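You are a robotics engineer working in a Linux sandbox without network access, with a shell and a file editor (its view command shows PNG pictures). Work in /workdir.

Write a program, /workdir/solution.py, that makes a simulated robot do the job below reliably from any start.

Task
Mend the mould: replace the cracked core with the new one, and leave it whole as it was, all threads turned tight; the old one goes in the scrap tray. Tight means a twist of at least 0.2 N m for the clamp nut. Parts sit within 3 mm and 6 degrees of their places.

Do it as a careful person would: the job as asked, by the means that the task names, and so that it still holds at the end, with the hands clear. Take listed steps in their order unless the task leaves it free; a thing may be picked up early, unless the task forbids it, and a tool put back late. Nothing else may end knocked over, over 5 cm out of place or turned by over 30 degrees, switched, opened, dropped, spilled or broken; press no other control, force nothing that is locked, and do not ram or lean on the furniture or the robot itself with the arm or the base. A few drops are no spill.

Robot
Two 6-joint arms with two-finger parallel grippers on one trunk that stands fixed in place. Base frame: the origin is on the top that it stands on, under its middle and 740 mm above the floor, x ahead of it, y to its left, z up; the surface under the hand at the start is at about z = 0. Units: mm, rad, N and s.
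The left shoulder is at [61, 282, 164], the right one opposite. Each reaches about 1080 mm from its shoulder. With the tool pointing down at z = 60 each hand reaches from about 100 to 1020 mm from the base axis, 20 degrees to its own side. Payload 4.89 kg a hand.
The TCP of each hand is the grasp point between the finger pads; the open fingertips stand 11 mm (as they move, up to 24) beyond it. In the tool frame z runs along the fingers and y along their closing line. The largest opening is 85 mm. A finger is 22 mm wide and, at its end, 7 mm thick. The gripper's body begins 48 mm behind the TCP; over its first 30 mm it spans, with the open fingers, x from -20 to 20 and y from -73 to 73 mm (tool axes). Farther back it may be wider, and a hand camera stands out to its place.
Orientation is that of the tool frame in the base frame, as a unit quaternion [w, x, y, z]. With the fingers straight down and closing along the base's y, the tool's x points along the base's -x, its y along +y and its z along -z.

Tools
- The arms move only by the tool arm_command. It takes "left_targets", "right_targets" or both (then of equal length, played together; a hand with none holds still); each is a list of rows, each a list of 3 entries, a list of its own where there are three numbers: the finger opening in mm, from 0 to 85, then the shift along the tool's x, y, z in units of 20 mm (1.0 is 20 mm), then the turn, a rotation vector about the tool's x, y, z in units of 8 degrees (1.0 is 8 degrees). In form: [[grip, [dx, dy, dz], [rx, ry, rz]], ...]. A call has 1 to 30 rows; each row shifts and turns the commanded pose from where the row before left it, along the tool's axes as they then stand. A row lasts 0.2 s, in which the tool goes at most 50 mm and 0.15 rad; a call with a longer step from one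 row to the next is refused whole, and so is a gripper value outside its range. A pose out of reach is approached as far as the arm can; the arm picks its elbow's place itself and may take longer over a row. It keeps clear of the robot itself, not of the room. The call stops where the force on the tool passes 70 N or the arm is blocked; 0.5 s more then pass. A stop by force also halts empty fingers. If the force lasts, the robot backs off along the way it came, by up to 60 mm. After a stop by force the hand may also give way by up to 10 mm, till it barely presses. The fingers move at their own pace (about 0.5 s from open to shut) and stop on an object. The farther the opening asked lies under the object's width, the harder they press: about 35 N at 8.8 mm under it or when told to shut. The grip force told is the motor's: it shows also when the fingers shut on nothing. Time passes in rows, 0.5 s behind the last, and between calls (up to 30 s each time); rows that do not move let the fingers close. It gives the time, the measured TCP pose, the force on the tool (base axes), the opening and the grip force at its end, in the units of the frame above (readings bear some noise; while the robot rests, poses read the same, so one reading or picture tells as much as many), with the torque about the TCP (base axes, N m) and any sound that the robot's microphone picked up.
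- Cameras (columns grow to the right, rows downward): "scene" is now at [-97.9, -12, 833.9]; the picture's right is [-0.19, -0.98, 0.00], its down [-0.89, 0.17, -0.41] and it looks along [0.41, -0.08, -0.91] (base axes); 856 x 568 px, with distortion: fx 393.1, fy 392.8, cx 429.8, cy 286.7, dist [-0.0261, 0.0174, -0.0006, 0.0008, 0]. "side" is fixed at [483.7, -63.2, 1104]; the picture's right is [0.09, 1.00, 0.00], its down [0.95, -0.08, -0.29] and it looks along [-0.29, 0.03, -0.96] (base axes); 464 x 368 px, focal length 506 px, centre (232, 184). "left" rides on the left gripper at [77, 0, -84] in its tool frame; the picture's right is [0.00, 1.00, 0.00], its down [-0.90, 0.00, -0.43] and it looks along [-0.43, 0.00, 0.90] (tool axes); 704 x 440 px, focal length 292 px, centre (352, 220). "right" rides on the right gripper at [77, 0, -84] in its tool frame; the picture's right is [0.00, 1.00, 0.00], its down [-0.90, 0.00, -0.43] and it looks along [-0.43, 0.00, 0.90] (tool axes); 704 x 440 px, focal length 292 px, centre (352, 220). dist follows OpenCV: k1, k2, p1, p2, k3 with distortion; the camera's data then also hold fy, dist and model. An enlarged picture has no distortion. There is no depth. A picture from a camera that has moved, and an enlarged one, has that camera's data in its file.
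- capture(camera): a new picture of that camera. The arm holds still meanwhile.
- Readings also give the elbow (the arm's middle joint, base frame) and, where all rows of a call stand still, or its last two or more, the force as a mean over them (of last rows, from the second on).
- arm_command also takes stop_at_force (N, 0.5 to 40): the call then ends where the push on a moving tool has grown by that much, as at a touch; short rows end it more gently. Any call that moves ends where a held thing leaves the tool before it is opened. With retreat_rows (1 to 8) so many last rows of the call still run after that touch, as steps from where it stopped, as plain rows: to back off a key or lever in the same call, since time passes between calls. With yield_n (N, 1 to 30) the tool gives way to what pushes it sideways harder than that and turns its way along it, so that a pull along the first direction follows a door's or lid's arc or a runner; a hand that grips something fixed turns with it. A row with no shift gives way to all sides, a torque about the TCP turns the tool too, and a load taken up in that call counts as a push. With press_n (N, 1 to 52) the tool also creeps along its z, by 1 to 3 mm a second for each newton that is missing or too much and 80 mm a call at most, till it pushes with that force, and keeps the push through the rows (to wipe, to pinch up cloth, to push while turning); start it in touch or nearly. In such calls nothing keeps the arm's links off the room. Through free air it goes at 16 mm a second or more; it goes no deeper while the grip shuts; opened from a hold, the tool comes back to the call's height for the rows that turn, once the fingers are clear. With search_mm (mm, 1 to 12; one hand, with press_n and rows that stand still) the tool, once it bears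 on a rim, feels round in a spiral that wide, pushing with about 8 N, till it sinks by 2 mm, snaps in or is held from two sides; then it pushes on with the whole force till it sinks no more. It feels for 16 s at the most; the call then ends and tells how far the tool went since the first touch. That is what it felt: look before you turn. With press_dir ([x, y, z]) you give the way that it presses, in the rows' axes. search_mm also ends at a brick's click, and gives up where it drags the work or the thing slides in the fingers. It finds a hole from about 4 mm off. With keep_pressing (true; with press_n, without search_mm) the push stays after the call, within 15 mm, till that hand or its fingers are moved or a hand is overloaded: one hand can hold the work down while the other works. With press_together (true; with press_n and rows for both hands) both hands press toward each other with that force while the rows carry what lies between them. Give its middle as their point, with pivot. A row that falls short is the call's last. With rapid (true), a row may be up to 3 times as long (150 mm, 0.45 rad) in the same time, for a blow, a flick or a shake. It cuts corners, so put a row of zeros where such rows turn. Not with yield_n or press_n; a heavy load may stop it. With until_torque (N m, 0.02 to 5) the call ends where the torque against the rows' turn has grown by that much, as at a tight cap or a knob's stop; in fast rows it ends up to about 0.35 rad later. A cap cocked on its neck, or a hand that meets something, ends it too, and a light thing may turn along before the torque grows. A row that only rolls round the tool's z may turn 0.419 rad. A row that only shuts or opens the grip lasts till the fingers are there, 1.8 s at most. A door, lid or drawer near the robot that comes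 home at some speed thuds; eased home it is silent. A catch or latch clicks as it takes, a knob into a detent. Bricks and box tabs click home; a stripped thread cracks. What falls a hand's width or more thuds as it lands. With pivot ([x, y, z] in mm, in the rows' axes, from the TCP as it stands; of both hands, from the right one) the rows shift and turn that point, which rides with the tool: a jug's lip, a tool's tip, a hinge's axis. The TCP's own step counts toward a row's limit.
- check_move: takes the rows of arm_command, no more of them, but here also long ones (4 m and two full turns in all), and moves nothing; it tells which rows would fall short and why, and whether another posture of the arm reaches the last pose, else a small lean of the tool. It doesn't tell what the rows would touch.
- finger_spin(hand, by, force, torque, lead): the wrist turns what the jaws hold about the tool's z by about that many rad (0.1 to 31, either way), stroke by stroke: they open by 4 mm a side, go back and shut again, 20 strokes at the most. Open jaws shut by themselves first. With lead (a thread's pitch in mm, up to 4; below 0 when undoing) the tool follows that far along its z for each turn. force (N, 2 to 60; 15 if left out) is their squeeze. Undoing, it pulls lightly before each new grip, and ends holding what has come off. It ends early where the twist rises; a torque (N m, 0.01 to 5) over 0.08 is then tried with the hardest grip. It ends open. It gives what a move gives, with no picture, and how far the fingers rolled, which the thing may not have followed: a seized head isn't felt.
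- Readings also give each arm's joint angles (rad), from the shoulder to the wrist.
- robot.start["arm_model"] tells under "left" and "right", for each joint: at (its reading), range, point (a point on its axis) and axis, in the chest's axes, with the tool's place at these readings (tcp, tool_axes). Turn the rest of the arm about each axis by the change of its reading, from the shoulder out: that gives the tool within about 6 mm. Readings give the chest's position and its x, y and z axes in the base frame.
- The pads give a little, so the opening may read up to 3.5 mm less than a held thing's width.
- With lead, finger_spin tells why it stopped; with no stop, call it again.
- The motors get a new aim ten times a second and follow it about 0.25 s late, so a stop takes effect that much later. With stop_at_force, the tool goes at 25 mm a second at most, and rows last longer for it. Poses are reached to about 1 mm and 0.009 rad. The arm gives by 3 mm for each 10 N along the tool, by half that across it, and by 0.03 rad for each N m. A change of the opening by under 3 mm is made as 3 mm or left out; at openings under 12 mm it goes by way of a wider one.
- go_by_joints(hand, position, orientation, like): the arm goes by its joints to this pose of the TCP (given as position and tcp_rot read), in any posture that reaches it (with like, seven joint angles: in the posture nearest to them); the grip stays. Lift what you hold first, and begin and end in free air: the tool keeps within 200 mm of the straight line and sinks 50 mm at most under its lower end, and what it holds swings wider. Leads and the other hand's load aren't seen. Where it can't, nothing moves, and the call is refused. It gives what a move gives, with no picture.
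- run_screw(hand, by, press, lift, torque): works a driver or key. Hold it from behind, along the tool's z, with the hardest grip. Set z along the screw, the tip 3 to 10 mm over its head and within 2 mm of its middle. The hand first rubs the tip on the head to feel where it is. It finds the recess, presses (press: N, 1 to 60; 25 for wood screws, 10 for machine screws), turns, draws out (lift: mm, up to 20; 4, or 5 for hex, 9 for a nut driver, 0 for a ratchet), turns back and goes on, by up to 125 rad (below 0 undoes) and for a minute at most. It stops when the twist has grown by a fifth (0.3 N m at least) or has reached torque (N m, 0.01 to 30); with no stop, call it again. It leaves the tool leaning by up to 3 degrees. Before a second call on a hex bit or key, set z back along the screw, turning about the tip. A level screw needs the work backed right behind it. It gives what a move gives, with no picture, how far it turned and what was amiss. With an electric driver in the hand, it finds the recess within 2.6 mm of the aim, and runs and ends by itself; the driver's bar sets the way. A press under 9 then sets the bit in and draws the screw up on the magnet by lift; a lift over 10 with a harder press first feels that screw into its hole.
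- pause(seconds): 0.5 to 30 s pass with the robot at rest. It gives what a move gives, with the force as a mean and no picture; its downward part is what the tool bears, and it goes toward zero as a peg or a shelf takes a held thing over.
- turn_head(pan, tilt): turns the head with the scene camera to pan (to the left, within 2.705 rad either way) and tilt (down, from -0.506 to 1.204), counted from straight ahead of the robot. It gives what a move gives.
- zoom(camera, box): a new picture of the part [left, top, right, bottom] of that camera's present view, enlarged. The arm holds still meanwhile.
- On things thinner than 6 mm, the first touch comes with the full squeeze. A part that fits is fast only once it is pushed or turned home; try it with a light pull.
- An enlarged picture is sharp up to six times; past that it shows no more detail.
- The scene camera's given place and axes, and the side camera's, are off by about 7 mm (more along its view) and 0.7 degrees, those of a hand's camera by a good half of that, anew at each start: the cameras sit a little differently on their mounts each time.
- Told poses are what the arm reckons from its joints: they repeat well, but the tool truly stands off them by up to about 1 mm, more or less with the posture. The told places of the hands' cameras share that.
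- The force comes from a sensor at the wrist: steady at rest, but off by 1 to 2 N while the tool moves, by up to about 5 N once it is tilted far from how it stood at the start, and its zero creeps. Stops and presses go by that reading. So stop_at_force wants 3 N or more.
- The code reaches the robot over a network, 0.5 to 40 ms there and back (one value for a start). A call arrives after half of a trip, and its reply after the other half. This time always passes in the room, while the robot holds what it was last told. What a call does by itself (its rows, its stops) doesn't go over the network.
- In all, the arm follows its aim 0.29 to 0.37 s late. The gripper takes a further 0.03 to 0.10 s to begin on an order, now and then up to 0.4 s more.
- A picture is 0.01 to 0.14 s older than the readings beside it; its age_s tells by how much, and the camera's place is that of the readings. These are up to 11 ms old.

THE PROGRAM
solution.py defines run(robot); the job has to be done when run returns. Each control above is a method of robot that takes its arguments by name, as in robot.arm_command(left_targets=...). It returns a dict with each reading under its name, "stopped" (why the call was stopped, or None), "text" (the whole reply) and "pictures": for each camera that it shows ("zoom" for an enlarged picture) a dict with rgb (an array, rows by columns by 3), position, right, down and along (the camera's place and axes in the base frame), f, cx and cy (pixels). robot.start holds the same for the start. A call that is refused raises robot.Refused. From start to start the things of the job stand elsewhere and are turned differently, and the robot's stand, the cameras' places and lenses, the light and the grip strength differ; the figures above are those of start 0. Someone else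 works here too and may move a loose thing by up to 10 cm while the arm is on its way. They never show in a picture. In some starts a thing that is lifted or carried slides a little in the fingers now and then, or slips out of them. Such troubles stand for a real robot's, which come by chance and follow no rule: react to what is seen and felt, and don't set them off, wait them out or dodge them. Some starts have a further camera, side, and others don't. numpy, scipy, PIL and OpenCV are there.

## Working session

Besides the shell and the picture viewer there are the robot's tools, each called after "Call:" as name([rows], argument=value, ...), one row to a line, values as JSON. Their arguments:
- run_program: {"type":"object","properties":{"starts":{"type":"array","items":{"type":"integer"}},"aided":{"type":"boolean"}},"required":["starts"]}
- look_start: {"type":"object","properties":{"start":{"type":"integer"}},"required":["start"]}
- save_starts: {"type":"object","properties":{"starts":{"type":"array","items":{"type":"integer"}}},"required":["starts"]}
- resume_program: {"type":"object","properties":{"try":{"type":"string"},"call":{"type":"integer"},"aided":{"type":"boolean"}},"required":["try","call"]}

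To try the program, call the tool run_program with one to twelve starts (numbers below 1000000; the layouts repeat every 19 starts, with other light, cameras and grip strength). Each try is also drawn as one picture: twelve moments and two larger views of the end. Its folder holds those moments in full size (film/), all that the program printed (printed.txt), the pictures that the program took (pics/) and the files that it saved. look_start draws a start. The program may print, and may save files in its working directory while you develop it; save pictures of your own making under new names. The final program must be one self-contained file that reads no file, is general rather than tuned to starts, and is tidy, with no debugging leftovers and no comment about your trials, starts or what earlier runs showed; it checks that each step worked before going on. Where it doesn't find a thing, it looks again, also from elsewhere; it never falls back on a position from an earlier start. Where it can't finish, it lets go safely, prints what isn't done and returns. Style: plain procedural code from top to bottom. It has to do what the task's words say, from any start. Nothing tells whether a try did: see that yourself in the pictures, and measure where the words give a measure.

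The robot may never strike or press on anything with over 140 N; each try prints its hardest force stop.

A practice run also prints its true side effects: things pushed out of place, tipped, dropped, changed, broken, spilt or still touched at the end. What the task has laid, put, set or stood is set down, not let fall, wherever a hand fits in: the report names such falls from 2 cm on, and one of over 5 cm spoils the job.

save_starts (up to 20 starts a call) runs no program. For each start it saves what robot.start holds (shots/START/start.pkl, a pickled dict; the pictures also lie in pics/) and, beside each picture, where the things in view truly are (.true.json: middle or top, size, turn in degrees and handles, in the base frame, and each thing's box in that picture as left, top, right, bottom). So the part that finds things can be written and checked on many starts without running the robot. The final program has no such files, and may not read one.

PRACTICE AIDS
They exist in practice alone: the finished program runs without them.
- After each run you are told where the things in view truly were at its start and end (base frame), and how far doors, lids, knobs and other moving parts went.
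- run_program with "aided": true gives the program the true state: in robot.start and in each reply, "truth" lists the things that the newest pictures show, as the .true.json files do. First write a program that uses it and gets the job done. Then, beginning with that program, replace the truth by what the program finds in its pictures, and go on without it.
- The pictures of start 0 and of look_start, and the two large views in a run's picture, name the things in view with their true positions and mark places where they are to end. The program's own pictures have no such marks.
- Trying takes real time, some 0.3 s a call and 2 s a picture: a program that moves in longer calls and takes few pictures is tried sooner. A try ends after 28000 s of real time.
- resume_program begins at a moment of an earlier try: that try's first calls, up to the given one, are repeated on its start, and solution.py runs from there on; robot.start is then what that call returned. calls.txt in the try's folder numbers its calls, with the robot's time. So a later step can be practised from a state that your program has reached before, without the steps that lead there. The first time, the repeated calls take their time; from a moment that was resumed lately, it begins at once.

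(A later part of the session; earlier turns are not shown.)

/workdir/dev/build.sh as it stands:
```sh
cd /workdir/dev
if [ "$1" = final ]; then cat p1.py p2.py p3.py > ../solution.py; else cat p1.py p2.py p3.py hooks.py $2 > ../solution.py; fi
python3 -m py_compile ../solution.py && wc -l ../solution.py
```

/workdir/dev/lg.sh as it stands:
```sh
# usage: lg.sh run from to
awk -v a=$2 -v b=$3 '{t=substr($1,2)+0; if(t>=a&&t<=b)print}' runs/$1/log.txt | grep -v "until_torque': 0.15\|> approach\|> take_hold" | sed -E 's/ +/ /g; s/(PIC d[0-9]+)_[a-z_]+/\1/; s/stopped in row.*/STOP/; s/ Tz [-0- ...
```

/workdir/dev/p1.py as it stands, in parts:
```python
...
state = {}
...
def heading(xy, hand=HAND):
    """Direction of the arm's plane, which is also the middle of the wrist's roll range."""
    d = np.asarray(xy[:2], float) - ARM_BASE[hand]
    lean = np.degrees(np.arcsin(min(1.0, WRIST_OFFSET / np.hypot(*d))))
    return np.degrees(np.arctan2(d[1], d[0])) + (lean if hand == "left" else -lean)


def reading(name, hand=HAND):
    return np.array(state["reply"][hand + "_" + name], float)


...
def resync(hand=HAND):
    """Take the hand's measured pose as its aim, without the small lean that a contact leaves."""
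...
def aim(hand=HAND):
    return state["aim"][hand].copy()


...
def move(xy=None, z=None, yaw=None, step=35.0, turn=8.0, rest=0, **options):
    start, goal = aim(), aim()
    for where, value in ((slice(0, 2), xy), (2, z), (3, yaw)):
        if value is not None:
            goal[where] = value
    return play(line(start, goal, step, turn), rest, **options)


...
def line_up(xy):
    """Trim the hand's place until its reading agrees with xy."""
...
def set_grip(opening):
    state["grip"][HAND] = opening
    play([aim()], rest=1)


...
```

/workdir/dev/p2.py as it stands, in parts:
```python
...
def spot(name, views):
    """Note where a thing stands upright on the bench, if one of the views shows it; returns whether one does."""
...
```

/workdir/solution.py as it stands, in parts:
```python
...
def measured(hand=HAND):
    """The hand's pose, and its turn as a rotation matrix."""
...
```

Call:
run_program(starts=[19,20,21,22,23,24,25,26,27,28,29,34])

```text
start 19: the program ran to its end; ended at 627 s after 287 calls; force stops 0; side effects: none; picture: runs/023_start19/film.png
truly, at the start (base frame, mm): new core middle [175.0, 134.0, 13.0], turned -77.0 degrees; cavity plate middle [275.0, 50.0, 83.0], turned -90.0 degrees; sprue bush middle [275.0, 50.0, 94.0], turned -90.0 degrees; locating ring middle [275.0, 50.0, 104.0], turned -90.0 degrees; guide bush middle [275.0, 118.0, 89.0], turned -90.0 degrees; guide bush middle [275.0, -18.0, 89.0], turned -90.0 degrees; clamp nut middle [275.0, 118.0, 114.0], turned -90.0 degrees; clamp nut middle [275.0, -18.0, 114.0], turned -90.0 degrees; scrap tray top [370.0, -290.0, 4.0], turned -90.0 degrees; leaflet middle [485.0, 64.0, 133.0], turned -91.0 degrees; scrap tray middle [370.0,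 -290.0, 16.0], turned -90.0 degrees
truly, at the end (base frame, mm): new core middle [275.0, 24.0, 73.0], turned -77.0 degrees; cavity plate middle [275.0, 49.0, 83.0], turned -90.0 degrees; sprue bush middle [275.0, 49.0, 94.0], turned -90.0 degrees; locating ring middle [275.0, 49.0, 104.0], turned -90.0 degrees; guide bush middle [275.0, 118.0, 89.0], turned -96.0 degrees; guide bush middle [275.0, -18.0, 89.0], turned -92.0 degrees; clamp nut middle [275.0, 118.0, 113.0], turned -97.0 degrees; clamp nut middle [275.0, -18.0, 113.0], turned 143.0 degrees; cracked core middle [371.0, -288.0, 17.0], turned -89.0 degrees; scrap tray top [370.0, -290.0, 4.0], turned -90.0 degrees; leaflet middle [485.0, 64.0, 133.0], turned -91.0 degrees
Done: the mould is whole with the new core, and the cracked one is in the scrap tray.
t 627 calls 287 cpu 24

start 20: the program ran to its end; ended at 609 s after 295 calls; force stops 0; side effects: none; picture: runs/023_start20/film.png
truly, at the start (base frame, mm): new core middle [185.0, -29.0, 13.0], turned 56.0 degrees; cavity plate middle [225.0, 150.0, 83.0], turned -90.0 degrees; sprue bush middle [225.0, 150.0, 94.0], turned -90.0 degrees; locating ring middle [225.0, 150.0, 104.0], turned -90.0 degrees; guide bush middle [225.0, 218.0, 89.0], turned -90.0 degrees; guide bush middle [225.0, 82.0, 89.0], turned -90.0 degrees; clamp nut middle [225.0, 218.0, 114.0], turned -90.0 degrees; clamp nut middle [225.0, 82.0, 114.0], turned -90.0 degrees; scrap tray top [320.0, -190.0, 4.0], turned -90.0 degrees; leaflet middle [504.0, 282.0, 133.0], turned -69.0 degrees; scrap tray middle [320.0, -190.0, 16.0], turned -90.0 degrees
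truly, at the end (base frame, mm): new core middle [225.0, 124.0, 73.0], turned 56.0 degrees; cavity plate middle [226.0, 150.0, 83.0], turned -90.0 degrees; sprue bush middle [226.0, 150.0, 94.0], turned -90.0 degrees; locating ring middle [226.0, 150.0, 104.0], turned -90.0 degrees; guide bush middle [225.0, 218.0, 89.0], turned -90.0 degrees; guide bush middle [225.0, 82.0, 89.0], turned -90.0 degrees; clamp nut middle [225.0, 218.0, 113.0], turned 169.0 degrees; clamp nut middle [225.0, 82.0, 113.0], turned 13.0 degrees; cracked core middle [321.0, -190.0, 17.0], turned -91.0 degrees; scrap tray top [320.0, -190.0, 4.0], turned -90.0 degrees; leaflet middle [504.0, 282.0, 133.0], turned -69.0 degrees
Done: the mould is whole with the new core, and the cracked one is in the scrap tray.
t 609 calls 295 cpu 26

start 21: the program ran to its end; ended at 662 s after 309 calls; force stops 0; side effects: none; picture: runs/023_start21/film.png
truly, at the start (base frame, mm): new core middle [300.0, -24.0, 13.0], turned 33.0 degrees; cavity plate middle [225.0, 100.0, 83.0], turned -90.0 degrees; sprue bush middle [225.0, 100.0, 94.0], turned -90.0 degrees; locating ring middle [225.0, 100.0, 104.0], turned -90.0 degrees; guide bush middle [225.0, 168.0, 89.0], turned -90.0 degrees; guide bush middle [225.0, 32.0, 89.0], turned -90.0 degrees; clamp nut middle [225.0, 168.0, 114.0], turned -90.0 degrees; clamp nut middle [225.0, 32.0, 114.0], turned -90.0 degrees; scrap tray top [198.0, -191.0, 4.0], turned -94.0 degrees; leaflet middle [541.0, -5.0, 133.0], turned -100.0 degrees
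truly, at the end (base frame, mm): new core middle [225.0, 74.0, 73.0], turned 3.0 degrees; cavity plate middle [225.0, 100.0, 83.0], turned -91.0 degrees; sprue bush middle [225.0, 100.0, 94.0], turned -91.0 degrees; locating ring middle [225.0, 100.0, 104.0], turned -91.0 degrees; guide bush middle [225.0, 168.0, 89.0], turned -91.0 degrees; guide bush middle [225.0, 32.0, 89.0], turned -91.0 degrees; clamp nut middle [225.0, 168.0, 113.0], turned -18.0 degrees; clamp nut middle [225.0, 32.0, 113.0], turned 129.0 degrees; cracked core middle [199.0, -191.0, 17.0], turned -94.0 degrees; scrap tray top [198.0, -191.0, 4.0], turned -94.0 degrees; leaflet middle [541.0, -5.0, 133.0], turned -100.0 degrees; scrap tray middle [198.0, -191.0, 16.0], turned -94.0 degrees
SLIP second nut 522.7 [220.3 300.3 160.9   1.5  -0.2]
Done: the mould is whole with the new core, and the cracked one is in the scrap tray.
t 662 calls 309 cpu 31

start 22: the program ran to its end; ended at 602 s after 286 calls; force stops 0; side effects: none; picture: runs/023_start22/film.png
truly, at the start (base frame, mm): new core middle [330.0, 45.0, 13.0], turned -173.0 degrees; cavity plate middle [225.0, 150.0, 83.0], turned -90.0 degrees; sprue bush middle [225.0, 150.0, 94.0], turned -90.0 degrees; locating ring middle [225.0, 150.0, 104.0], turned -90.0 degrees; guide bush middle [225.0, 218.0, 89.0], turned -90.0 degrees; guide bush middle [225.0, 82.0, 89.0], turned -90.0 degrees; clamp nut middle [225.0, 218.0, 114.0], turned -90.0 degrees; clamp nut middle [225.0, 82.0, 114.0], turned -90.0 degrees; scrap tray top [202.0, -184.0, 4.0], turned 99.0 degrees; leaflet middle [503.0, 143.0, 133.0], turned -96.0 degrees; scrap tray middle [202.0, -184.0, 16.0], turned 99.0 degrees
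truly, at the end (base frame, mm): new core middle [225.0, 124.0, 73.0], turned 167.0 degrees; cavity plate middle [225.0, 150.0, 83.0], turned -90.0 degrees; sprue bush middle [225.0, 150.0, 94.0], turned -91.0 degrees; locating ring middle [225.0, 150.0, 104.0], turned -90.0 degrees; guide bush middle [225.0, 218.0, 89.0], turned -90.0 degrees; guide bush middle [225.0, 82.0, 89.0], turned -91.0 degrees; clamp nut middle [225.0, 218.0, 113.0], turned 78.0 degrees; clamp nut middle [225.0, 82.0, 113.0], turned 137.0 degrees; cracked core middle [198.0, -185.0, 17.0], turned -82.0 degrees; scrap tray top [202.0, -184.0, 4.0], turned 99.0 degrees; leaflet middle [503.0, 143.0, 133.0], turned -96.0 degrees
Done: the mould is whole with the new core, and the cracked one is in the scrap tray.
t 602 calls 286 cpu 27

start 23: the program ran to its end; ended at 625 s after 288 calls; force stops 0; side effects: none; picture: runs/023_start23/film.png
truly, at the start (base frame, mm): new core middle [128.0, 123.0, 13.0], turned -170.0 degrees; cavity plate middle [275.0, 150.0, 83.0], turned -90.0 degrees; sprue bush middle [275.0, 150.0, 94.0], turned -90.0 degrees; locating ring middle [275.0, 150.0, 104.0], turned -90.0 degrees; guide bush middle [275.0, 218.0, 89.0], turned -90.0 degrees; guide bush middle [275.0, 82.0, 89.0], turned -90.0 degrees; clamp nut middle [275.0, 218.0, 114.0], turned -90.0 degrees; clamp nut middle [275.0, 82.0, 114.0], turned -90.0 degrees; scrap tray top [312.0, -139.0, 4.0], turned 81.0 degrees; leaflet middle [508.0, 65.0, 133.0], turned -90.0 degrees; scrap tray middle [312.0, -139.0, 16.0], turned 81.0 degrees
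truly, at the end (base frame, mm): new core middle [275.0, 124.0, 73.0], turned -169.0 degrees; cavity plate middle [275.0, 150.0, 83.0], turned -90.0 degrees; sprue bush middle [275.0, 150.0, 94.0], turned -89.0 degrees; locating ring middle [274.0, 151.0, 104.0], turned -91.0 degrees; guide bush middle [275.0, 218.0, 89.0], turned -93.0 degrees; guide bush middle [275.0, 82.0, 89.0], turned -134.0 degrees; clamp nut middle [275.0, 218.0, 113.0], turned 165.0 degrees; clamp nut middle [275.0, 82.0, 113.0], turned 49.0 degrees; cracked core middle [309.0, -140.0, 17.0], turned -100.0 degrees; scrap tray top [312.0, -139.0, 4.0], turned 81.0 degrees; leaflet middle [508.0, 65.0, 133.0], turned -90.0 degrees; scrap tray middle [312.0, -139.0, 16.0], turned 81.0 degrees
Done: the mould is whole with the new core, and the cracked one is in the scrap tray.
t 625 calls 288 cpu 27

start 24: the program ran to its end; ended at 641 s after 300 calls; force stops 0; side effects: none; picture: runs/023_start24/film.png
truly, at the start (base frame, mm): new core middle [89.0, -23.0, 13.0], turned -44.0 degrees; cavity plate middle [175.0, 200.0, 83.0], turned -90.0 degrees; sprue bush middle [175.0, 200.0, 94.0], turned -90.0 degrees; locating ring middle [175.0, 200.0, 104.0], turned -90.0 degrees; guide bush middle [175.0, 268.0, 89.0], turned -90.0 degrees; guide bush middle [175.0, 132.0, 89.0], turned -90.0 degrees; clamp nut middle [175.0, 268.0, 114.0], turned -90.0 degrees; clamp nut middle [175.0, 132.0, 114.0], turned -90.0 degrees; scrap tray top [270.0, -140.0, 4.0], turned -90.0 degrees; leaflet middle [390.0, 317.0, 133.0], turned -82.0 degrees; scrap tray middle [270.0, -140.0, 16.0], turned -90.0 degrees
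truly, at the end (base frame, mm): new core middle [175.0, 174.0, 73.0], turned -119.0 degrees; cavity plate middle [175.0, 200.0, 83.0], turned -91.0 degrees; sprue bush middle [175.0, 200.0, 94.0], turned -91.0 degrees; locating ring middle [175.0, 200.0, 104.0], turned -91.0 degrees; guide bush middle [175.0, 268.0, 89.0], turned -91.0 degrees; guide bush middle [175.0, 132.0, 89.0], turned -93.0 degrees; clamp nut middle [175.0, 268.0, 113.0], turned 52.0 degrees; clamp nut middle [175.0, 132.0, 113.0], turned -175.0 degrees; cracked core middle [267.0, -140.0, 17.0], turned -90.0 degrees; scrap tray top [270.0, -140.0, 4.0], turned -90.0 degrees; leaflet middle [390.0, 317.0, 133.0], turned -82.0 degrees
Done: the mould is whole with the new core, and the cracked one is in the scrap tray.
t 641 calls 300 cpu 28

start 25: the program ran to its end; ended at 632 s after 297 calls; force stops 0; side effects: none; picture: runs/023_start25/film.png
truly, at the start (base frame, mm): new core middle [351.0, -70.0, 13.0], turned 16.0 degrees; cavity plate middle [325.0, 100.0, 83.0], turned -90.0 degrees; sprue bush middle [325.0, 100.0, 94.0], turned -90.0 degrees; locating ring middle [325.0, 100.0, 104.0], turned -90.0 degrees; guide bush middle [325.0, 168.0, 89.0], turned -90.0 degrees; guide bush middle [325.0, 32.0, 89.0], turned -90.0 degrees; clamp nut middle [325.0, 168.0, 114.0], turned -90.0 degrees; clamp nut middle [325.0, 32.0, 114.0], turned -90.0 degrees; scrap tray top [250.0, -215.0, 4.0], turned 30.0 degrees; leaflet middle [562.0, 33.0, 133.0], turned -95.0 degrees; scrap tray middle [250.0, -215.0, 16.0], turned 30.0 degrees
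truly, at the end (base frame, mm): new core middle [325.0, 74.0, 73.0], turned 16.0 degrees; cavity plate middle [325.0, 99.0, 83.0], turned -90.0 degrees; sprue bush middle [325.0, 99.0, 94.0], turned -90.0 degrees; locating ring middle [325.0, 99.0, 104.0], turned -90.0 degrees; guide bush middle [325.0, 168.0, 89.0], turned -91.0 degrees; guide bush middle [325.0, 32.0, 89.0], turned -91.0 degrees; clamp nut middle [325.0, 168.0, 113.0], turned -98.0 degrees; clamp nut middle [325.0, 32.0, 113.0], turned 0.0 degrees; cracked core middle [249.0, -212.0, 17.0], turned -91.0 degrees; scrap tray top [250.0, -215.0, 4.0], turned 30.0 degrees; leaflet middle [562.0, 33.0, 133.0], turned -95.0 degrees
Done: the mould is whole with the new core, and the cracked one is in the scrap tray.
t 632 calls 297 cpu 26

start 26: the program ran to its end; ended at 636 s after 285 calls; force stops 0; side effects: none; picture: runs/023_start26/film.png
truly, at the start (base frame, mm): new core middle [192.0, -5.0, 13.0], turned 42.0 degrees; cavity plate middle [175.0, 150.0, 83.0], turned -90.0 degrees; sprue bush middle [175.0, 150.0, 94.0], turned -90.0 degrees; locating ring middle [175.0, 150.0, 104.0], turned -90.0 degrees; guide bush middle [175.0, 218.0, 89.0], turned -90.0 degrees; guide bush middle [175.0, 82.0, 89.0], turned -90.0 degrees; clamp nut middle [175.0, 218.0, 114.0], turned -90.0 degrees; clamp nut middle [175.0, 82.0, 114.0], turned -90.0 degrees; scrap tray top [270.0, -190.0, 4.0], turned -90.0 degrees; scrap tray middle [270.0, -190.0, 16.0], turned -90.0 degrees
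truly, at the end (base frame, mm): new core middle [175.0, 124.0, 73.0], turned 42.0 degrees; cavity plate middle [175.0, 150.0, 83.0], turned -90.0 degrees; sprue bush middle [175.0, 150.0, 94.0], turned -90.0 degrees; locating ring middle [175.0, 150.0, 104.0], turned -90.0 degrees; guide bush middle [175.0, 218.0, 89.0], turned -90.0 degrees; guide bush middle [175.0, 82.0, 89.0], turned -102.0 degrees; clamp nut middle [175.0, 218.0, 113.0], turned 53.0 degrees; clamp nut middle [175.0, 82.0, 113.0], turned -134.0 degrees; cracked core middle [270.0, -190.0, 17.0], turned -89.0 degrees; scrap tray top [270.0, -190.0, 4.0], turned -90.0 degrees; leaflet middle [353.0, 105.0, 133.0], turned -90.0 degrees
Done: the mould is whole with the new core, and the cracked one is in the scrap tray.
t 636 calls 285 cpu 24

start 27: the program ran to its end; ended at 646 s after 311 calls; force stops 0; side effects: none; picture: runs/023_start27/film.png
truly, at the start (base frame, mm): new core middle [94.0, -24.0, 13.0], turned -168.0 degrees; cavity plate middle [275.0, 100.0, 83.0], turned -90.0 degrees; sprue bush middle [275.0, 100.0, 94.0], turned -90.0 degrees; locating ring middle [275.0, 100.0, 104.0], turned -90.0 degrees; guide bush middle [275.0, 168.0, 89.0], turned -90.0 degrees; guide bush middle [275.0, 32.0, 89.0], turned -90.0 degrees; clamp nut middle [275.0, 168.0, 114.0], turned -90.0 degrees; clamp nut middle [275.0, 32.0, 114.0], turned -90.0 degrees; scrap tray top [308.0, -115.0, 4.0], turned 44.0 degrees; leaflet middle [472.0, 210.0, 133.0], turned -88.0 degrees; scrap tray middle [308.0, -115.0, 16.0], turned 44.0 degrees
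truly, at the end (base frame, mm): new core middle [275.0, 74.0, 73.0], turned 87.0 degrees; cavity plate middle [274.0, 100.0, 83.0], turned -90.0 degrees; sprue bush middle [275.0, 100.0, 94.0], turned -90.0 degrees; locating ring middle [274.0, 100.0, 104.0], turned -90.0 degrees; guide bush middle [275.0, 168.0, 89.0], turned -89.0 degrees; guide bush middle [275.0, 32.0, 89.0], turned -90.0 degrees; clamp nut middle [275.0, 168.0, 113.0], turned -108.0 degrees; clamp nut middle [275.0, 32.0, 113.0], turned 26.0 degrees; cracked core middle [308.0, -116.0, 17.0], turned -76.0 degrees; scrap tray top [308.0, -115.0, 4.0], turned 44.0 degrees; leaflet middle [472.0, 210.0, 133.0], turned -88.0 degrees; scrap tray middle [308.0, -115.0, 16.0], turned 44.0 degrees
Done: the mould is whole with the new core, and the cracked one is in the scrap tray.
t 646 calls 311 cpu 29

start 28: the program ran to its end; ended at 627 s after 299 calls; force stops 0; side effects: none; picture: runs/023_start28/film.png
truly, at the start (base frame, mm): new core middle [277.0, -237.0, 13.0], turned -9.0 degrees; cavity plate middle [275.0, 50.0, 83.0], turned -90.0 degrees; sprue bush middle [275.0, 50.0, 94.0], turned -90.0 degrees; locating ring middle [275.0, 50.0, 104.0], turned -90.0 degrees; guide bush middle [275.0, 118.0, 89.0], turned -90.0 degrees; guide bush middle [275.0, -18.0, 89.0], turned -90.0 degrees; clamp nut middle [275.0, 118.0, 114.0], turned -90.0 degrees; clamp nut middle [275.0, -18.0, 114.0], turned -90.0 degrees; scrap tray top [328.0, -121.0, 4.0], turned -168.0 degrees; leaflet middle [581.0, 110.0, 133.0], turned -98.0 degrees; scrap tray middle [328.0, -121.0, 16.0], turned -168.0 degrees
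truly, at the end (base frame, mm): new core middle [275.0, 24.0, 73.0], turned -24.0 degrees; cavity plate middle [275.0, 50.0, 83.0], turned -90.0 degrees; sprue bush middle [276.0, 50.0, 94.0], turned -89.0 degrees; locating ring middle [276.0, 50.0, 104.0], turned -90.0 degrees; guide bush middle [275.0, 118.0, 89.0], turned -113.0 degrees; guide bush middle [275.0, -18.0, 89.0], turned -88.0 degrees; clamp nut middle [275.0, 118.0, 113.0], turned -113.0 degrees; clamp nut middle [275.0, -18.0, 113.0], turned -122.0 degrees; cracked core middle [326.0, -122.0, 17.0], turned -78.0 degrees; scrap tray top [328.0, -121.0, 4.0], turned -168.0 degrees; scrap tray middle [328.0, -121.0, 16.0], turned -168.0 degrees; leaflet middle [581.0, 110.0, 133.0], turned -98.0 degrees
SLIP cavity plate 358.2 [400.  160.6 140.7  90.2  -0.2]
Done: the mould is whole with the new core, and the cracked one is in the scrap tray.
t 627 calls 299 cpu 28

start 29: the program ran to its end; ended at 649 s after 308 calls; force stops 0; side effects: none; picture: runs/023_start29/film.png
truly, at the start (base frame, mm): new core middle [173.0, 46.0, 13.0], turned 154.0 degrees; cavity plate middle [225.0, 200.0, 83.0], turned -90.0 degrees; sprue bush middle [225.0, 200.0, 94.0], turned -90.0 degrees; locating ring middle [225.0, 200.0, 104.0], turned -90.0 degrees; guide bush middle [225.0, 268.0, 89.0], turned -90.0 degrees; guide bush middle [225.0, 132.0, 89.0], turned -90.0 degrees; clamp nut middle [225.0, 268.0, 114.0], turned -90.0 degrees; clamp nut middle [225.0, 132.0, 114.0], turned -90.0 degrees; scrap tray top [320.0, -140.0, 4.0], turned -90.0 degrees; leaflet middle [433.0, 312.0, 133.0], turned -97.0 degrees; scrap tray middle [320.0, -140.0, 16.0], turned -90.0 degrees
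truly, at the end (base frame, mm): new core middle [225.0, 174.0, 73.0], turned -133.0 degrees; cavity plate middle [225.0, 200.0, 83.0], turned -90.0 degrees; sprue bush middle [225.0, 200.0, 94.0], turned -90.0 degrees; locating ring middle [225.0, 200.0, 104.0], turned -90.0 degrees; guide bush middle [225.0, 268.0, 89.0], turned -89.0 degrees; guide bush middle [225.0, 132.0, 89.0], turned -90.0 degrees; clamp nut middle [225.0, 268.0, 113.0], turned 143.0 degrees; clamp nut middle [225.0, 132.0, 113.0], turned -159.0 degrees; cracked core middle [318.0, -139.0, 17.0], turned -90.0 degrees; scrap tray top [320.0, -140.0, 4.0], turned -90.0 degrees; leaflet middle [433.0, 312.0, 133.0], turned -97.0 degrees
Done: the mould is whole with the new core, and the cracked one is in the scrap tray.
t 649 calls 308 cpu 27

start 34: the program ran to its end; ended at 659 s after 326 calls; force stops 0; side effects: none; picture: runs/023_start34/film.png
truly, at the start (base frame, mm): new core middle [122.0, 13.0, 13.0], turned -61.0 degrees; cavity plate middle [175.0, 150.0, 83.0], turned -90.0 degrees; sprue bush middle [175.0, 150.0, 94.0], turned -90.0 degrees; locating ring middle [175.0, 150.0, 104.0], turned -90.0 degrees; guide bush middle [175.0, 218.0, 89.0], turned -90.0 degrees; guide bush middle [175.0, 82.0, 89.0], turned -90.0 degrees; clamp nut middle [175.0, 218.0, 114.0], turned -90.0 degrees; clamp nut middle [175.0, 82.0, 114.0], turned -90.0 degrees; scrap tray top [270.0, -190.0, 4.0], turned -90.0 degrees; leaflet middle [481.0, 34.0, 133.0], turned -95.0 degrees; scrap tray middle [270.0, -190.0, 16.0], turned -90.0 degrees
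truly, at the end (base frame, mm): new core middle [175.0, 124.0, 73.0], turned -1.0 degrees; cavity plate middle [175.0, 149.0, 83.0], turned -90.0 degrees; sprue bush middle [175.0, 149.0, 94.0], turned -90.0 degrees; locating ring middle [175.0, 149.0, 104.0], turned -90.0 degrees; guide bush middle [175.0, 218.0, 89.0], turned -92.0 degrees; guide bush middle [175.0, 82.0, 89.0], turned -90.0 degrees; clamp nut middle [175.0, 218.0, 113.0], turned 82.0 degrees; clamp nut middle [175.0, 82.0, 113.0], turned 167.0 degrees; cracked core middle [272.0, -189.0, 17.0], turned -90.0 degrees; scrap tray top [270.0, -190.0, 4.0], turned -90.0 degrees; leaflet middle [481.0, 34.0, 133.0], turned -95.0 degrees
SLIP second nut 245.5 [241.  298.4 160.4 215.6  -0.2]
Done: the mould is whole with the new core, and the cracked one is in the scrap tray.
t 658 calls 326 cpu 32
```

View /workdir/runs/023_start28/film.png

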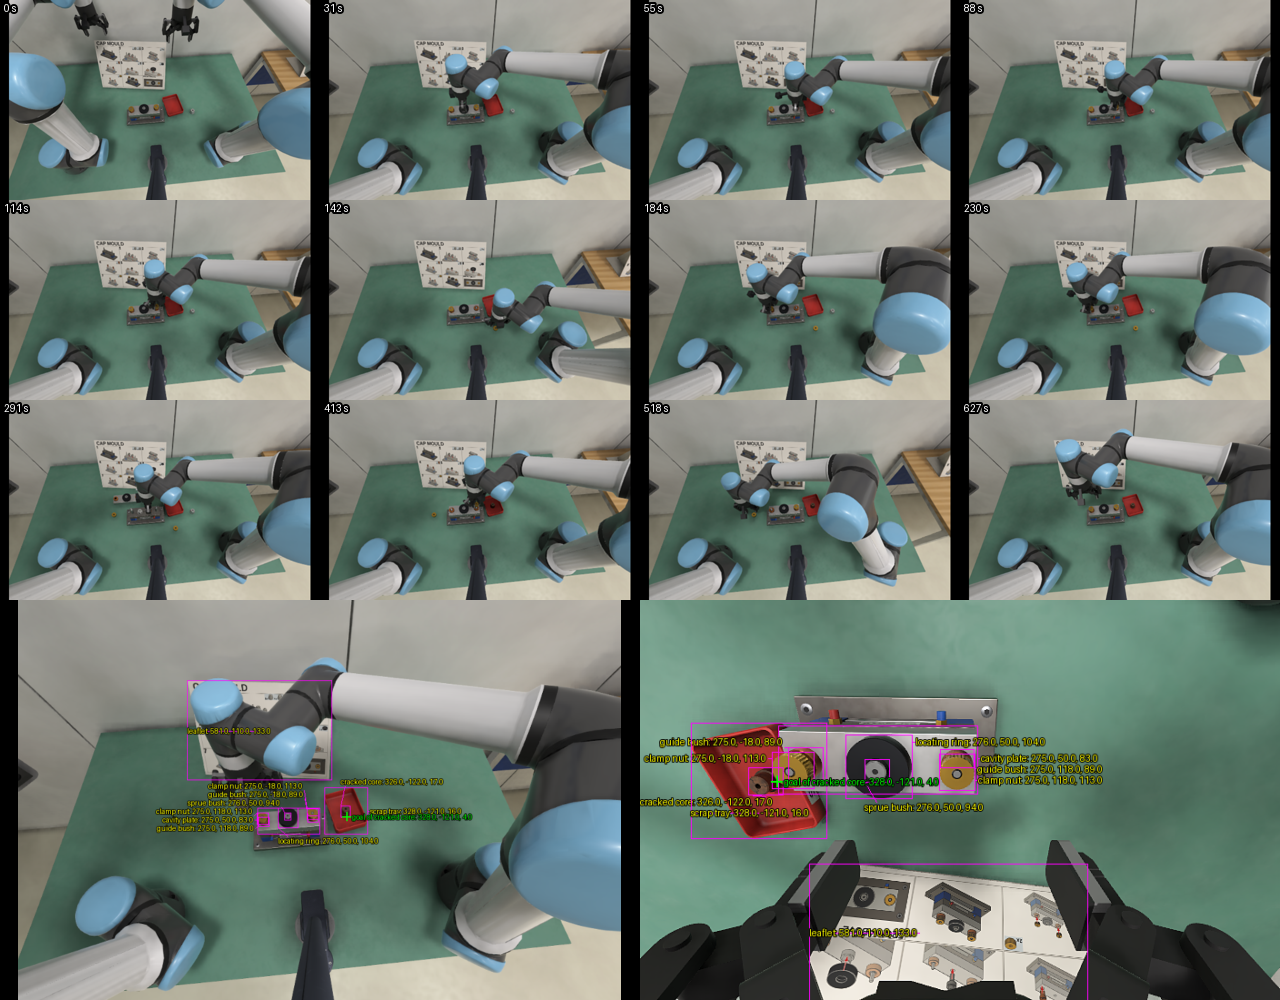

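```bash
cd /workdir; for d in runs/023_*; do echo -n "$d: "; grep "until_torque': 0.36" $d/log.txt | sed -E 's/.*Tz ([-0-9.]+) o ([0-9.]+) (.{0,60}).*/[\1 \3]/' | tr '\n' ' '; echo -n " search_mm: "; grep -c "search_mm" $d/log.txt; done; sh dev/lg.sh 023_start23 500 700 220| grep -v PIC | tail -22; grep "until_torque" runs/023_start23/log.txt | tail -14 | cut -c1-200
```

```text
runs/023_start19: [-0.14 stopped in row 11 (right hand): the torque grew by the amoun] [-0.25 stopped in row 4 (right hand): the torque grew by the amount]  search_mm: 1
runs/023_start20: [-0.06 stopped in row 8 (right hand): the torque grew by the amount] [-0.16 stopped in row 8 (right hand): the torque grew by the amount]  search_mm: 0
runs/023_start21: [-0.17 stopped in row 9 (right hand): the torque grew by the amount] [-0.13 stopped in row 12 (right hand): the torque grew by the amoun]  search_mm: 0
runs/023_start22: [-0.22 stopped in row 6 (right hand): the torque grew by the amount] [-0.04 stopped in row 10 (right hand): the torque grew by the amoun]  search_mm: 0
runs/023_start23: [-0.1 stopped in row 6 (right hand): the torque grew by the amount] [-0.21 stopped in row 8 (right hand): the torque grew by the amount]  search_mm: 1
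runs/023_start24: [-0.15 stopped in row 3 (right hand): the torque grew by the amount] [-0.22 stopped in row 9 (right hand): the torque grew by the amount]  search_mm: 0
runs/023_start25: [-0.19 stopped in row 8 (right hand): the torque grew by the amount] [-0.08 stopped in row 5 (right hand): the torque grew by the amount]  search_mm: 1
runs/023_start26: [-0.18 stopped in row 10 (right hand): the torque grew by the amoun] [-0.25 stopped in row 9 (right hand): the torque grew by the amount]  search_mm: 0
runs/023_start27: [-0.08 stopped in row 13 (right hand): the torque grew by the amoun] [-0.29 stopped in row 9 (right hand): the torque grew by the amount]  search_mm: 1
runs/023_start28: [-0.12 stopped in row 8 (right hand): the torque grew by the amount] [-0.2 stopped in row 9 (right hand): the torque grew by the amount]  search_mm: 1
runs/023_start29: [-0.26 stopped in row 9 (right hand): the torque grew by the amount] [-0.12 stopped in row 10 (right hand): the torque grew by the amoun]  search_mm: 0
runs/023_start34: [-0.21 stopped in row 8 (right hand): the torque grew by the amount] [-0.2 stopped in row 8 (right hand): the torque grew by the amount]  search_mm: 0
[503.6 c234] < fit_on_mould True
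[503.6 c234] > bring second nut
[503.6 c234] > pick_up second nut
[503.6 c234] > take_from_bench second nut
[508.5 c236] < approach [320.1 320.2 26.4 0. 0. ]
[508.5 c237] spot ('second nut', True, array([319.8, 320.1])) 0.0s
[513.8 c240] cmd {'stop_at_force': 6.0} m [320. 320.1 26.3 0.6 -0.1] F [0.4, 0.2, -0.2] o 43.9 
[515.7 c242] < take_hold (True, (array([ 0.3, -0. , 18.4]), np.float64(0.0)), 26.9, 45.0)
[515.7 c242] < take_from_bench True
[515.7 c242] > fit_on_mould
[515.7 c242] > lower_onto_seat
[515.7 c243] plan_route [[320, 320, 161, 0, 0], [320, 320, 161, 227, 0], [274, 217, 161, 227, 0], [274, 217, 161, 227, 0]] 0.8s
[528.0 c247] cmd {'stop_at_force': 4.0} m [274.6 217.5 145.1 226.8 0.1] F [1.6, 0.4, -1.6] o 26.9 STOP
[533.4 c248] cmd {'press_n': 8, 'search_mm': 3} m [275.2 217.3 139.4 227.4 0.3] F [0.2, 1, -0.7] o 26.9 STOP
[533.4 c248] t: 533.4 left_position: [77.8, 238.9, 659.8] left_tcp_rot: [0, 0.574, 0.819, -0.001] left_wrist_force: [0.8, -0.4, 0.3] left_mean force: [0.8, -0.26, 0.25] left_torque: [0.07, 0.11, 0] left_opening: 85.3 lef
[533.4 c248] < lower_onto_seat True
[533.4 c248] > screw_down [275.4 217.5]
[614.4 c280] cmd {'until_torque': 0.36} m [275.1 217.4 132.7 88.9 0.2] F [0.2, 0.8, -0.4] o 26.9 STOP
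[614.4 c280] < screw_down True
[622.8 c286] shows_home ('second nut', 106, True) 0.0s
[622.8 c286] < fit_on_mould True
[622.8 c286] > withdraw
[445.0 c208]       cmd {'until_torque': 0.15} m [ 274.8   81.1  134.9 -112.6   -0.1] F [0.3, -0.2, -0.1] Tz 0.04 o 27.5 
[456.4 c212]       cmd {'until_torque': 0.15} m [ 274.7   81.2  135.2 -112.7   -0.2] F [-0.2, 0.6, -0.5] Tz 0.03 o 27.5 
[467.4 c216]       cmd {'until_torque': 0.15} m [ 274.6   81.   135.7 -112.6   -0.2] F [-0.4, 0.7, -0.4] Tz 0.03 o 27.5 
[478.4 c220]       cmd {'until_torque': 0.15} m [ 274.8   80.9  136.1 -112.7   -0.2] F [-0.3, 0.4, -0.1] Tz 0.04 o 27.2 
[487.9 c224]       cmd {'until_torque': 0.15} m [275.   81.4 137.2  39.5  -0. ] F [-0.4, 1.0, -0.7] Tz -0.18 o 26.9 stopped in row 11 (right hand): the torque grew by the amount asked; the co
[495.3 c228]       cmd {'until_torque': 0.36} m [274.9  81.6 132.8  87.6   0. ] F [0.2, 0.2, -0.6] Tz -0.1 o 27.2 stopped in row 6 (right hand): the torque grew by the amount asked; the com
[541.2 c252]       cmd {'until_torque': 0.15} m [ 275.   217.3  133.3 -105.5    0. ] F [0.1, 0.1, 0.0] Tz 0.06 o 26.9 
[552.1 c256]       cmd {'until_torque': 0.15} m [ 275.1  217.7  133.9 -105.5   -0.1] F [0.5, 0.2, -0.5] Tz 0.03 o 26.5 
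[563.1 c260]       cmd {'until_torque': 0.15} m [ 275.1  217.2  134.3 -105.4   -0.1] F [0.3, 0.4, -0.7] Tz 0.03 o 26.9 
[574.1 c264]       cmd {'until_torque': 0.15} m [ 275.3  217.4  134.9 -105.5   -0. ] F [0.1, 0.1, -0.7] Tz 0.03 o 26.9 
[585.5 c268]       cmd {'until_torque': 0.15} m [ 275.1  217.2  135.2 -105.3    0.1] F [0.6, 0.1, -0.3] Tz 0.03 o 26.9 
[596.5 c272]       cmd {'until_torque': 0.15} m [ 275.   217.3  136.2 -105.5   -0.1] F [0.3, -0.1, -0.9] Tz 0.02 o 26.9 
[606.1 c276]       cmd {'until_torque': 0.15} m [275.4 217.4 137.1  40.9   0.3] F [1.7, 1.5, -0.6] Tz -0.14 o 26.5 stopped in row 12 (right hand): the torque grew by the amount asked; the co
[614.4 c280]       cmd {'until_torque': 0.36} m [275.1 217.4 132.7  88.9   0.2] F [0.2, 0.8, -0.4] Tz -0.21 o 26.9 stopped in row 8 (right hand): the torque grew by the amount asked; the com
```

```bash
cd /workdir; cp solution.py /tmp/sol_hooks.py; tail -3 runs/023_start22/calls.txt | cut -c1-150;  tail -2 runs/023_start25/calls.txt | cut -c1-150; cat dev/p1.py > solution.py; cat >> solution.py <<'E'

def run(robot):
    state.update(robot=robot, reply=robot.start, aim={}, rot={}, grip={"left": 85, "right": 44}, load=None)
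    resync("right")
    def nuts():
        r=robot.capture(camera="right")
        return [t for t in r['truth'] if t['name']=='clamp nut']
    seen=[t for t in robot.capture(camera="scene")['truth'] if t['name']=='cavity plate'] or [t for t in robot.capture(camera="right")['truth'] if t['name']=='cavity plate']
    c=np.array(seen[0]['centre'][:2])
    for side in (1,-1):
        xy=np.array([c[0],round(c[1]/50)*50+68*side])
        move(z=200.);move(xy=xy,yaw=heading(xy)+40);set_grip(38);move(z=160.);line_up(xy);move(z=132.7,step=5.)
        def yaw():
            t=[t for t in nuts() if np.linalg.norm(np.array(t['centre'][:2])-xy)<10]
            return t[0]['yaw'] if t else None
        print('nut',xy,'yaw before',yaw(),'Tz free',reading('torque')[2])
        set_grip(0);out=[(reading('torque')[2],yaw())]
        for i in range(14):
            move(yaw=aim()[3]-0.7,rest=2);out.append((float(reading('torque')[2]),yaw()))
            if abs(out[-1][0])>0.6:break
        print(out);set_grip(38);move(z=200.)
E
```

```text
284 599.6 s capture
285 600.8 s arm_command
286 601.8 s arm_command
296 630.4 s arm_command
297 631.5 s arm_command
```

Call:
resume_program(try="023_start22", call=286, aided=true)

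```text
start 22: the program ran to its end; ended at 660 s after 77 calls; force stops 0; side effects: none; picture: runs/024_start22/film.png
truly, at the start (base frame, mm): new core middle [330.0, 45.0, 13.0], turned -173.0 degrees; cavity plate middle [225.0, 150.0, 83.0], turned -90.0 degrees; sprue bush middle [225.0, 150.0, 94.0], turned -90.0 degrees; locating ring middle [225.0, 150.0, 104.0], turned -90.0 degrees; guide bush middle [225.0, 218.0, 89.0], turned -90.0 degrees; guide bush middle [225.0, 82.0, 89.0], turned -90.0 degrees; clamp nut middle [225.0, 218.0, 114.0], turned -90.0 degrees; clamp nut middle [225.0, 82.0, 114.0], turned -90.0 degrees; scrap tray top [202.0, -184.0, 4.0], turned 99.0 degrees; leaflet middle [503.0, 143.0, 133.0], turned -96.0 degrees; scrap tray middle [202.0, -184.0, 16.0], turned 99.0 degrees
truly, at the end (base frame, mm): new core middle [225.0, 124.0, 73.0], turned 167.0 degrees; cavity plate middle [225.0, 150.0, 83.0], turned -90.0 degrees; sprue bush middle [225.0, 150.0, 94.0], turned -91.0 degrees; locating ring middle [225.0, 150.0, 104.0], turned -90.0 degrees; guide bush middle [225.0, 218.0, 89.0], turned -91.0 degrees; guide bush middle [225.0, 82.0, 89.0], turned -91.0 degrees; clamp nut middle [225.0, 218.0, 113.0], turned 77.0 degrees; clamp nut middle [225.0, 82.0, 113.0], turned 135.0 degrees; cracked core middle [198.0, -185.0, 17.0], turned -82.0 degrees; scrap tray top [202.0, -184.0, 4.0], turned 99.0 degrees; leaflet middle [503.0, 143.0, 133.0], turned -96.0 degrees; scrap tray middle [202.0, -184.0, 16.0], turned 99.0 degrees
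nut [225. 218.] yaw before 78.0 Tz free 0.0
[(np.float64(0.0), 78.0), (0.17, 78.0), (0.18, 78.0), (0.15, 78.0), (0.16, 78.0), (0.13, 77.0), (0.11, 77.0), (0.11, 77.0), (0.11, 77.0), (0.11, 77.0), (-0.02, 77.0), (-0.01, 77.0), (0.0, 77.0), (0.05, 77.0), (0.11, 77.0)]
nut [225.  82.] yaw before 137.0 Tz free 0.0
[(np.float64(-0.05), 137.0), (0.09, 137.0), (0.03, 137.0), (0.0, 137.0), (0.06, 137.0), (0.08, 137.0), (0.11, 137.0), (0.16, 137.0), (0.19, 136.0), (0.15, 136.0), (0.23, 136.0), (0.28, 136.0), (0.2, 136.0), (0.2, 135.0), (0.27, 135.0)]
```

```bash
cd /workdir; python3 - <<'E'
s=open('solution.py').read()
a=s.index("        set_grip(0);out=")
s=s[:a]+'''        out=[]
        for T in (0.15,0.2,0.25,0.3,0.35,0.4,0.5):
            set_grip(38);move(xy=xy,z=132.7,yaw=heading(xy)+40,rest=1);set_grip(0);t0=float(reading('torque')[2]);y0=aim()[3]
            why=move(yaw=y0-side*40,turn=2.2,until_torque=T)
            t1=float(reading('torque')[2]);d=measured()[0][3]-y0
            set_grip(38)
            print(side,T,'stopped' if 'torque' in why else 'FREE','t0',t0,'t1',t1,'hand',round(d,1),'nut',yaw())
            if 'torque' not in why:break
        print(why)
        set_grip(38);move(z=200.)
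'''
open('solution.py','w').write(s)
E
```

```text
(no output)
```

Call:
resume_program(try="023_start22", call=286, aided=true)

```text
start 22: the program ran to its end; ended at 703 s after 89 calls; force stops 0; side effects: none; picture: runs/025_start22/film.png
truly, at the start (base frame, mm): new core middle [330.0, 45.0, 13.0], turned -173.0 degrees; cavity plate middle [225.0, 150.0, 83.0], turned -90.0 degrees; sprue bush middle [225.0, 150.0, 94.0], turned -90.0 degrees; locating ring middle [225.0, 150.0, 104.0], turned -90.0 degrees; guide bush middle [225.0, 218.0, 89.0], turned -90.0 degrees; guide bush middle [225.0, 82.0, 89.0], turned -90.0 degrees; clamp nut middle [225.0, 218.0, 114.0], turned -90.0 degrees; clamp nut middle [225.0, 82.0, 114.0], turned -90.0 degrees; scrap tray top [202.0, -184.0, 4.0], turned 99.0 degrees; leaflet middle [503.0, 143.0, 133.0], turned -96.0 degrees; scrap tray middle [202.0, -184.0, 16.0], turned 99.0 degrees
truly, at the end (base frame, mm): cavity plate middle [225.0, 150.0, 83.0], turned -90.0 degrees; sprue bush middle [225.0, 150.0, 94.0], turned -91.0 degrees; locating ring middle [225.0, 150.0, 104.0], turned -90.0 degrees; guide bush middle [225.0, 218.0, 89.0], turned -91.0 degrees; guide bush middle [225.0, 82.0, 89.0], turned -91.0 degrees; clamp nut middle [225.0, 218.0, 113.0], turned 76.0 degrees; clamp nut middle [225.0, 82.0, 114.0], turned 180.0 degrees; cracked core middle [198.0, -185.0, 17.0], turned -82.0 degrees; scrap tray top [202.0, -184.0, 4.0], turned 99.0 degrees; leaflet middle [503.0, 143.0, 133.0], turned -96.0 degrees; scrap tray middle [202.0, -184.0, 16.0], turned 99.0 degrees
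nut [225. 218.] yaw before 78.0 Tz free 0.0
1 0.15 stopped t0 -0.01 t1 -0.37 hand -0.9 nut 79.0
1 0.2 stopped t0 -0.01 t1 -0.37 hand -0.4 nut 80.0
1 0.25 stopped t0 -0.02 t1 -0.32 hand -9.8 nut 79.0
1 0.3 stopped t0 -0.01 t1 -0.28 hand -10.7 nut 79.0
1 0.35 stopped t0 -0.02 t1 -0.22 hand -11.3 nut 79.0
1 0.4 stopped t0 -0.02 t1 -0.12 hand -12.4 nut 79.0
1 0.5 stopped t0 0.0 t1 -0.16 hand -15.5 nut 76.0
stopped in row 10 (right hand): the torque grew by the amount asked; the commanded pose is now the measured one
nut [225.  82.] yaw before 137.0 Tz free 0.01
-1 0.15 stopped t0 -0.04 t1 0.12 hand 0.3 nut 138.0
-1 0.2 stopped t0 -0.02 t1 0.03 hand -0.0 nut 138.0
-1 0.25 stopped t0 -0.04 t1 0.09 hand 0.5 nut 140.0
-1 0.3 FREE t0 0.02 t1 -0.02 hand 39.6 nut 180.0
```

```bash
cd /workdir; python3 - <<'E'
s=open('solution.py').read()
a=s.index("        out=[]")
s=s[:a]+'''        set_grip(38);move(xy=xy,z=132.7,yaw=heading(xy)+40,rest=1);set_grip(0);move(yaw=aim()[3]+45,turn=3.,rest=1);set_grip(38);print('loosened',yaw())
        for T in (0.08,0.12,0.16,0.2,0.25,0.3,0.36,0.45):
            set_grip(38);move(xy=xy,z=132.7,yaw=heading(xy)+60,rest=1);set_grip(0);t0=float(reading('torque')[2]);y0=aim()[3]
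            why=move(yaw=y0-60,turn=0.7,until_torque=T)
            t1=float(reading('torque')[2]);d=measured()[0][3]-y0
            set_grip(38)
            print(side,T,'stopped' if 'torque' in why else 'FREE','t0',t0,'t1',t1,'hand',round(d,1),'nut',yaw())
        set_grip(38);move(z=200.)
'''
open('solution.py','w').write(s)
E
tail -1 runs/023_start27/calls.txt
```

```text
311 645.5 s arm_command
```

Call:
resume_program(try="023_start22", call=286, aided=true)

```text
start 22: the program ran to its end; ended at 775 s after 129 calls; force stops 0; side effects: none; picture: runs/026_start22/film.png
truly, at the start (base frame, mm): new core middle [330.0, 45.0, 13.0], turned -173.0 degrees; cavity plate middle [225.0, 150.0, 83.0], turned -90.0 degrees; sprue bush middle [225.0, 150.0, 94.0], turned -90.0 degrees; locating ring middle [225.0, 150.0, 104.0], turned -90.0 degrees; guide bush middle [225.0, 218.0, 89.0], turned -90.0 degrees; guide bush middle [225.0, 82.0, 89.0], turned -90.0 degrees; clamp nut middle [225.0, 218.0, 114.0], turned -90.0 degrees; clamp nut middle [225.0, 82.0, 114.0], turned -90.0 degrees; scrap tray top [202.0, -184.0, 4.0], turned 99.0 degrees; leaflet middle [503.0, 143.0, 133.0], turned -96.0 degrees; scrap tray middle [202.0, -184.0, 16.0], turned 99.0 degrees
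truly, at the end (base frame, mm): cavity plate middle [225.0, 150.0, 83.0], turned -90.0 degrees; sprue bush middle [225.0, 150.0, 94.0], turned -91.0 degrees; locating ring middle [225.0, 150.0, 104.0], turned -90.0 degrees; guide bush middle [225.0, 218.0, 89.0], turned -91.0 degrees; guide bush middle [225.0, 82.0, 89.0], turned -92.0 degrees; clamp nut middle [225.0, 218.0, 113.0], turned 78.0 degrees; clamp nut middle [225.0, 82.0, 113.0], turned 131.0 degrees; cracked core middle [198.0, -185.0, 17.0], turned -82.0 degrees; scrap tray top [202.0, -184.0, 4.0], turned 99.0 degrees; leaflet middle [503.0, 143.0, 133.0], turned -96.0 degrees; scrap tray middle [202.0, -184.0, 16.0], turned 99.0 degrees
nut [225. 218.] yaw before 78.0 Tz free 0.0
loosened 103.0
1 0.08 stopped t0 0.0 t1 -0.09 hand -0.6 nut 103.0
1 0.12 stopped t0 -0.01 t1 -0.11 hand -3.9 nut 99.0
1 0.16 stopped t0 -0.01 t1 -0.01 hand -1.8 nut 97.0
1 0.2 stopped t0 -0.01 t1 -0.03 hand -4.1 nut 93.0
1 0.25 stopped t0 -0.02 t1 -0.01 hand -2.8 nut 90.0
1 0.3 stopped t0 -0.01 t1 -0.07 hand -3.5 nut 87.0
1 0.36 stopped t0 0.02 t1 -0.13 hand -5.1 nut 82.0
1 0.45 stopped t0 -0.02 t1 -0.2 hand -3.0 nut 78.0
nut [225.  82.] yaw before 137.0 Tz free 0.01
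loosened -178.0
-1 0.08 stopped t0 0.02 t1 -0.06 hand -25.5 nut 156.0
-1 0.12 stopped t0 -0.01 t1 -0.1 hand -0.6 nut 155.0
-1 0.16 stopped t0 -0.01 t1 -0.13 hand -8.9 nut 152.0
-1 0.2 stopped t0 -0.01 t1 -0.15 hand -2.7 nut 149.0
-1 0.25 stopped t0 -0.01 t1 -0.13 hand -3.5 nut 145.0
-1 0.3 stopped t0 -0.01 t1 -0.25 hand -3.0 nut 142.0
-1 0.36 stopped t0 0.0 t1 -0.13 hand -3.6 nut 138.0
-1 0.45 stopped t0 0.07 t1 0.0 hand -6.5 nut 131.0
```

```bash
cd /workdir; sh dev/build.sh; grep -l "> search" runs/023_*/log.txt; grep -c "spot.*False" runs/023_*/log.txt | tr '\n' ' '; grep -h "< calibrate" runs/023_*/log.txt | cut -c1-140
```

```text
1430 ../solution.py
runs/023_start21/log.txt
runs/023_start24/log.txt
runs/023_start28/log.txt
runs/023_start29/log.txt
runs/023_start34/log.txt
runs/023_start19/log.txt:0 runs/023_start20/log.txt:0 runs/023_start21/log.txt:0 runs/023_start22/log.txt:0 runs/023_start23/log.txt:0 runs/023_start24/log.txt:1 runs/023_start25/log.txt:0 runs/023_start26/log.txt:0 runs/023_start27/log.txt:0 runs/023_start28/log.txt:0 runs/023_start29/log.txt:1 runs/023_start34/log.txt:0 [33.9 c22] < calibrate (0.25, array([-3. ,  0.5,  1.4]), array([ 0.1, -0.1, -0. ]), array([275.1,  50.2,  90.3]))
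[35.3 c23] < calibrate (0.15, array([ 0.2,  0.4, -3. ]), array([ 0., -0., -0.]), array([225.1, 150.3,  90.1]))
[33.9 c22] < calibrate (0.16, array([ 0.1,  1.9, -7.1]), array([0. , 0.1, 0. ]), array([224.6,  99.8,  89.8]))
[34.8 c23] < calibrate (0.33, array([-3.1,  3.5, -2.8]), array([ 0.2, -0. ,  0. ]), array([225.4, 149.7,  90. ]))
[36.3 c23] < calibrate (0.21, array([-2. , -2.9, -1.2]), array([-0. , -0.1, -0. ]), array([274.6, 149.2,  90.2]))
[33.7 c22] < calibrate (0.27, array([-0.3, -4.9,  6.2]), array([-0.5, -0.1, -0. ]), array([175.6, 200. ,  90. ]))
[34.3 c22] < calibrate (0.17, array([ 1.3,  1.1, -5.6]), array([ 0.1,  0. , -0. ]), array([324.7, 100.2,  89.6]))
[36.2 c23] < calibrate (0.23, array([ 3.3, -4.4, -2.2]), array([ 0.3, -0.1, -0.1]), array([175.7, 150.5,  89.9]))
[33.1 c22] < calibrate (0.16, array([ 1.9, -1.7,  1.6]), array([ 0.1,  0. , -0. ]), array([275.2,  99.5,  89.9]))
[33.5 c22] < calibrate (0.17, array([3.4, 3.7, 0.3]), array([ 0.4, -0. , -0.1]), array([275.6,  49.2,  89.9]))
[35.4 c23] < calibrate (0.13, array([ 5.5, -4.8, -7.5]), array([ 0.1, -0.3, -0.2]), array([224.8, 199.9,  89.9]))
[34.7 c23] < calibrate (0.23, array([-1.7, -0.5, -1.3]), array([0. , 0.1, 0.1]), array([176.4, 150.3,  89.9]))
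```

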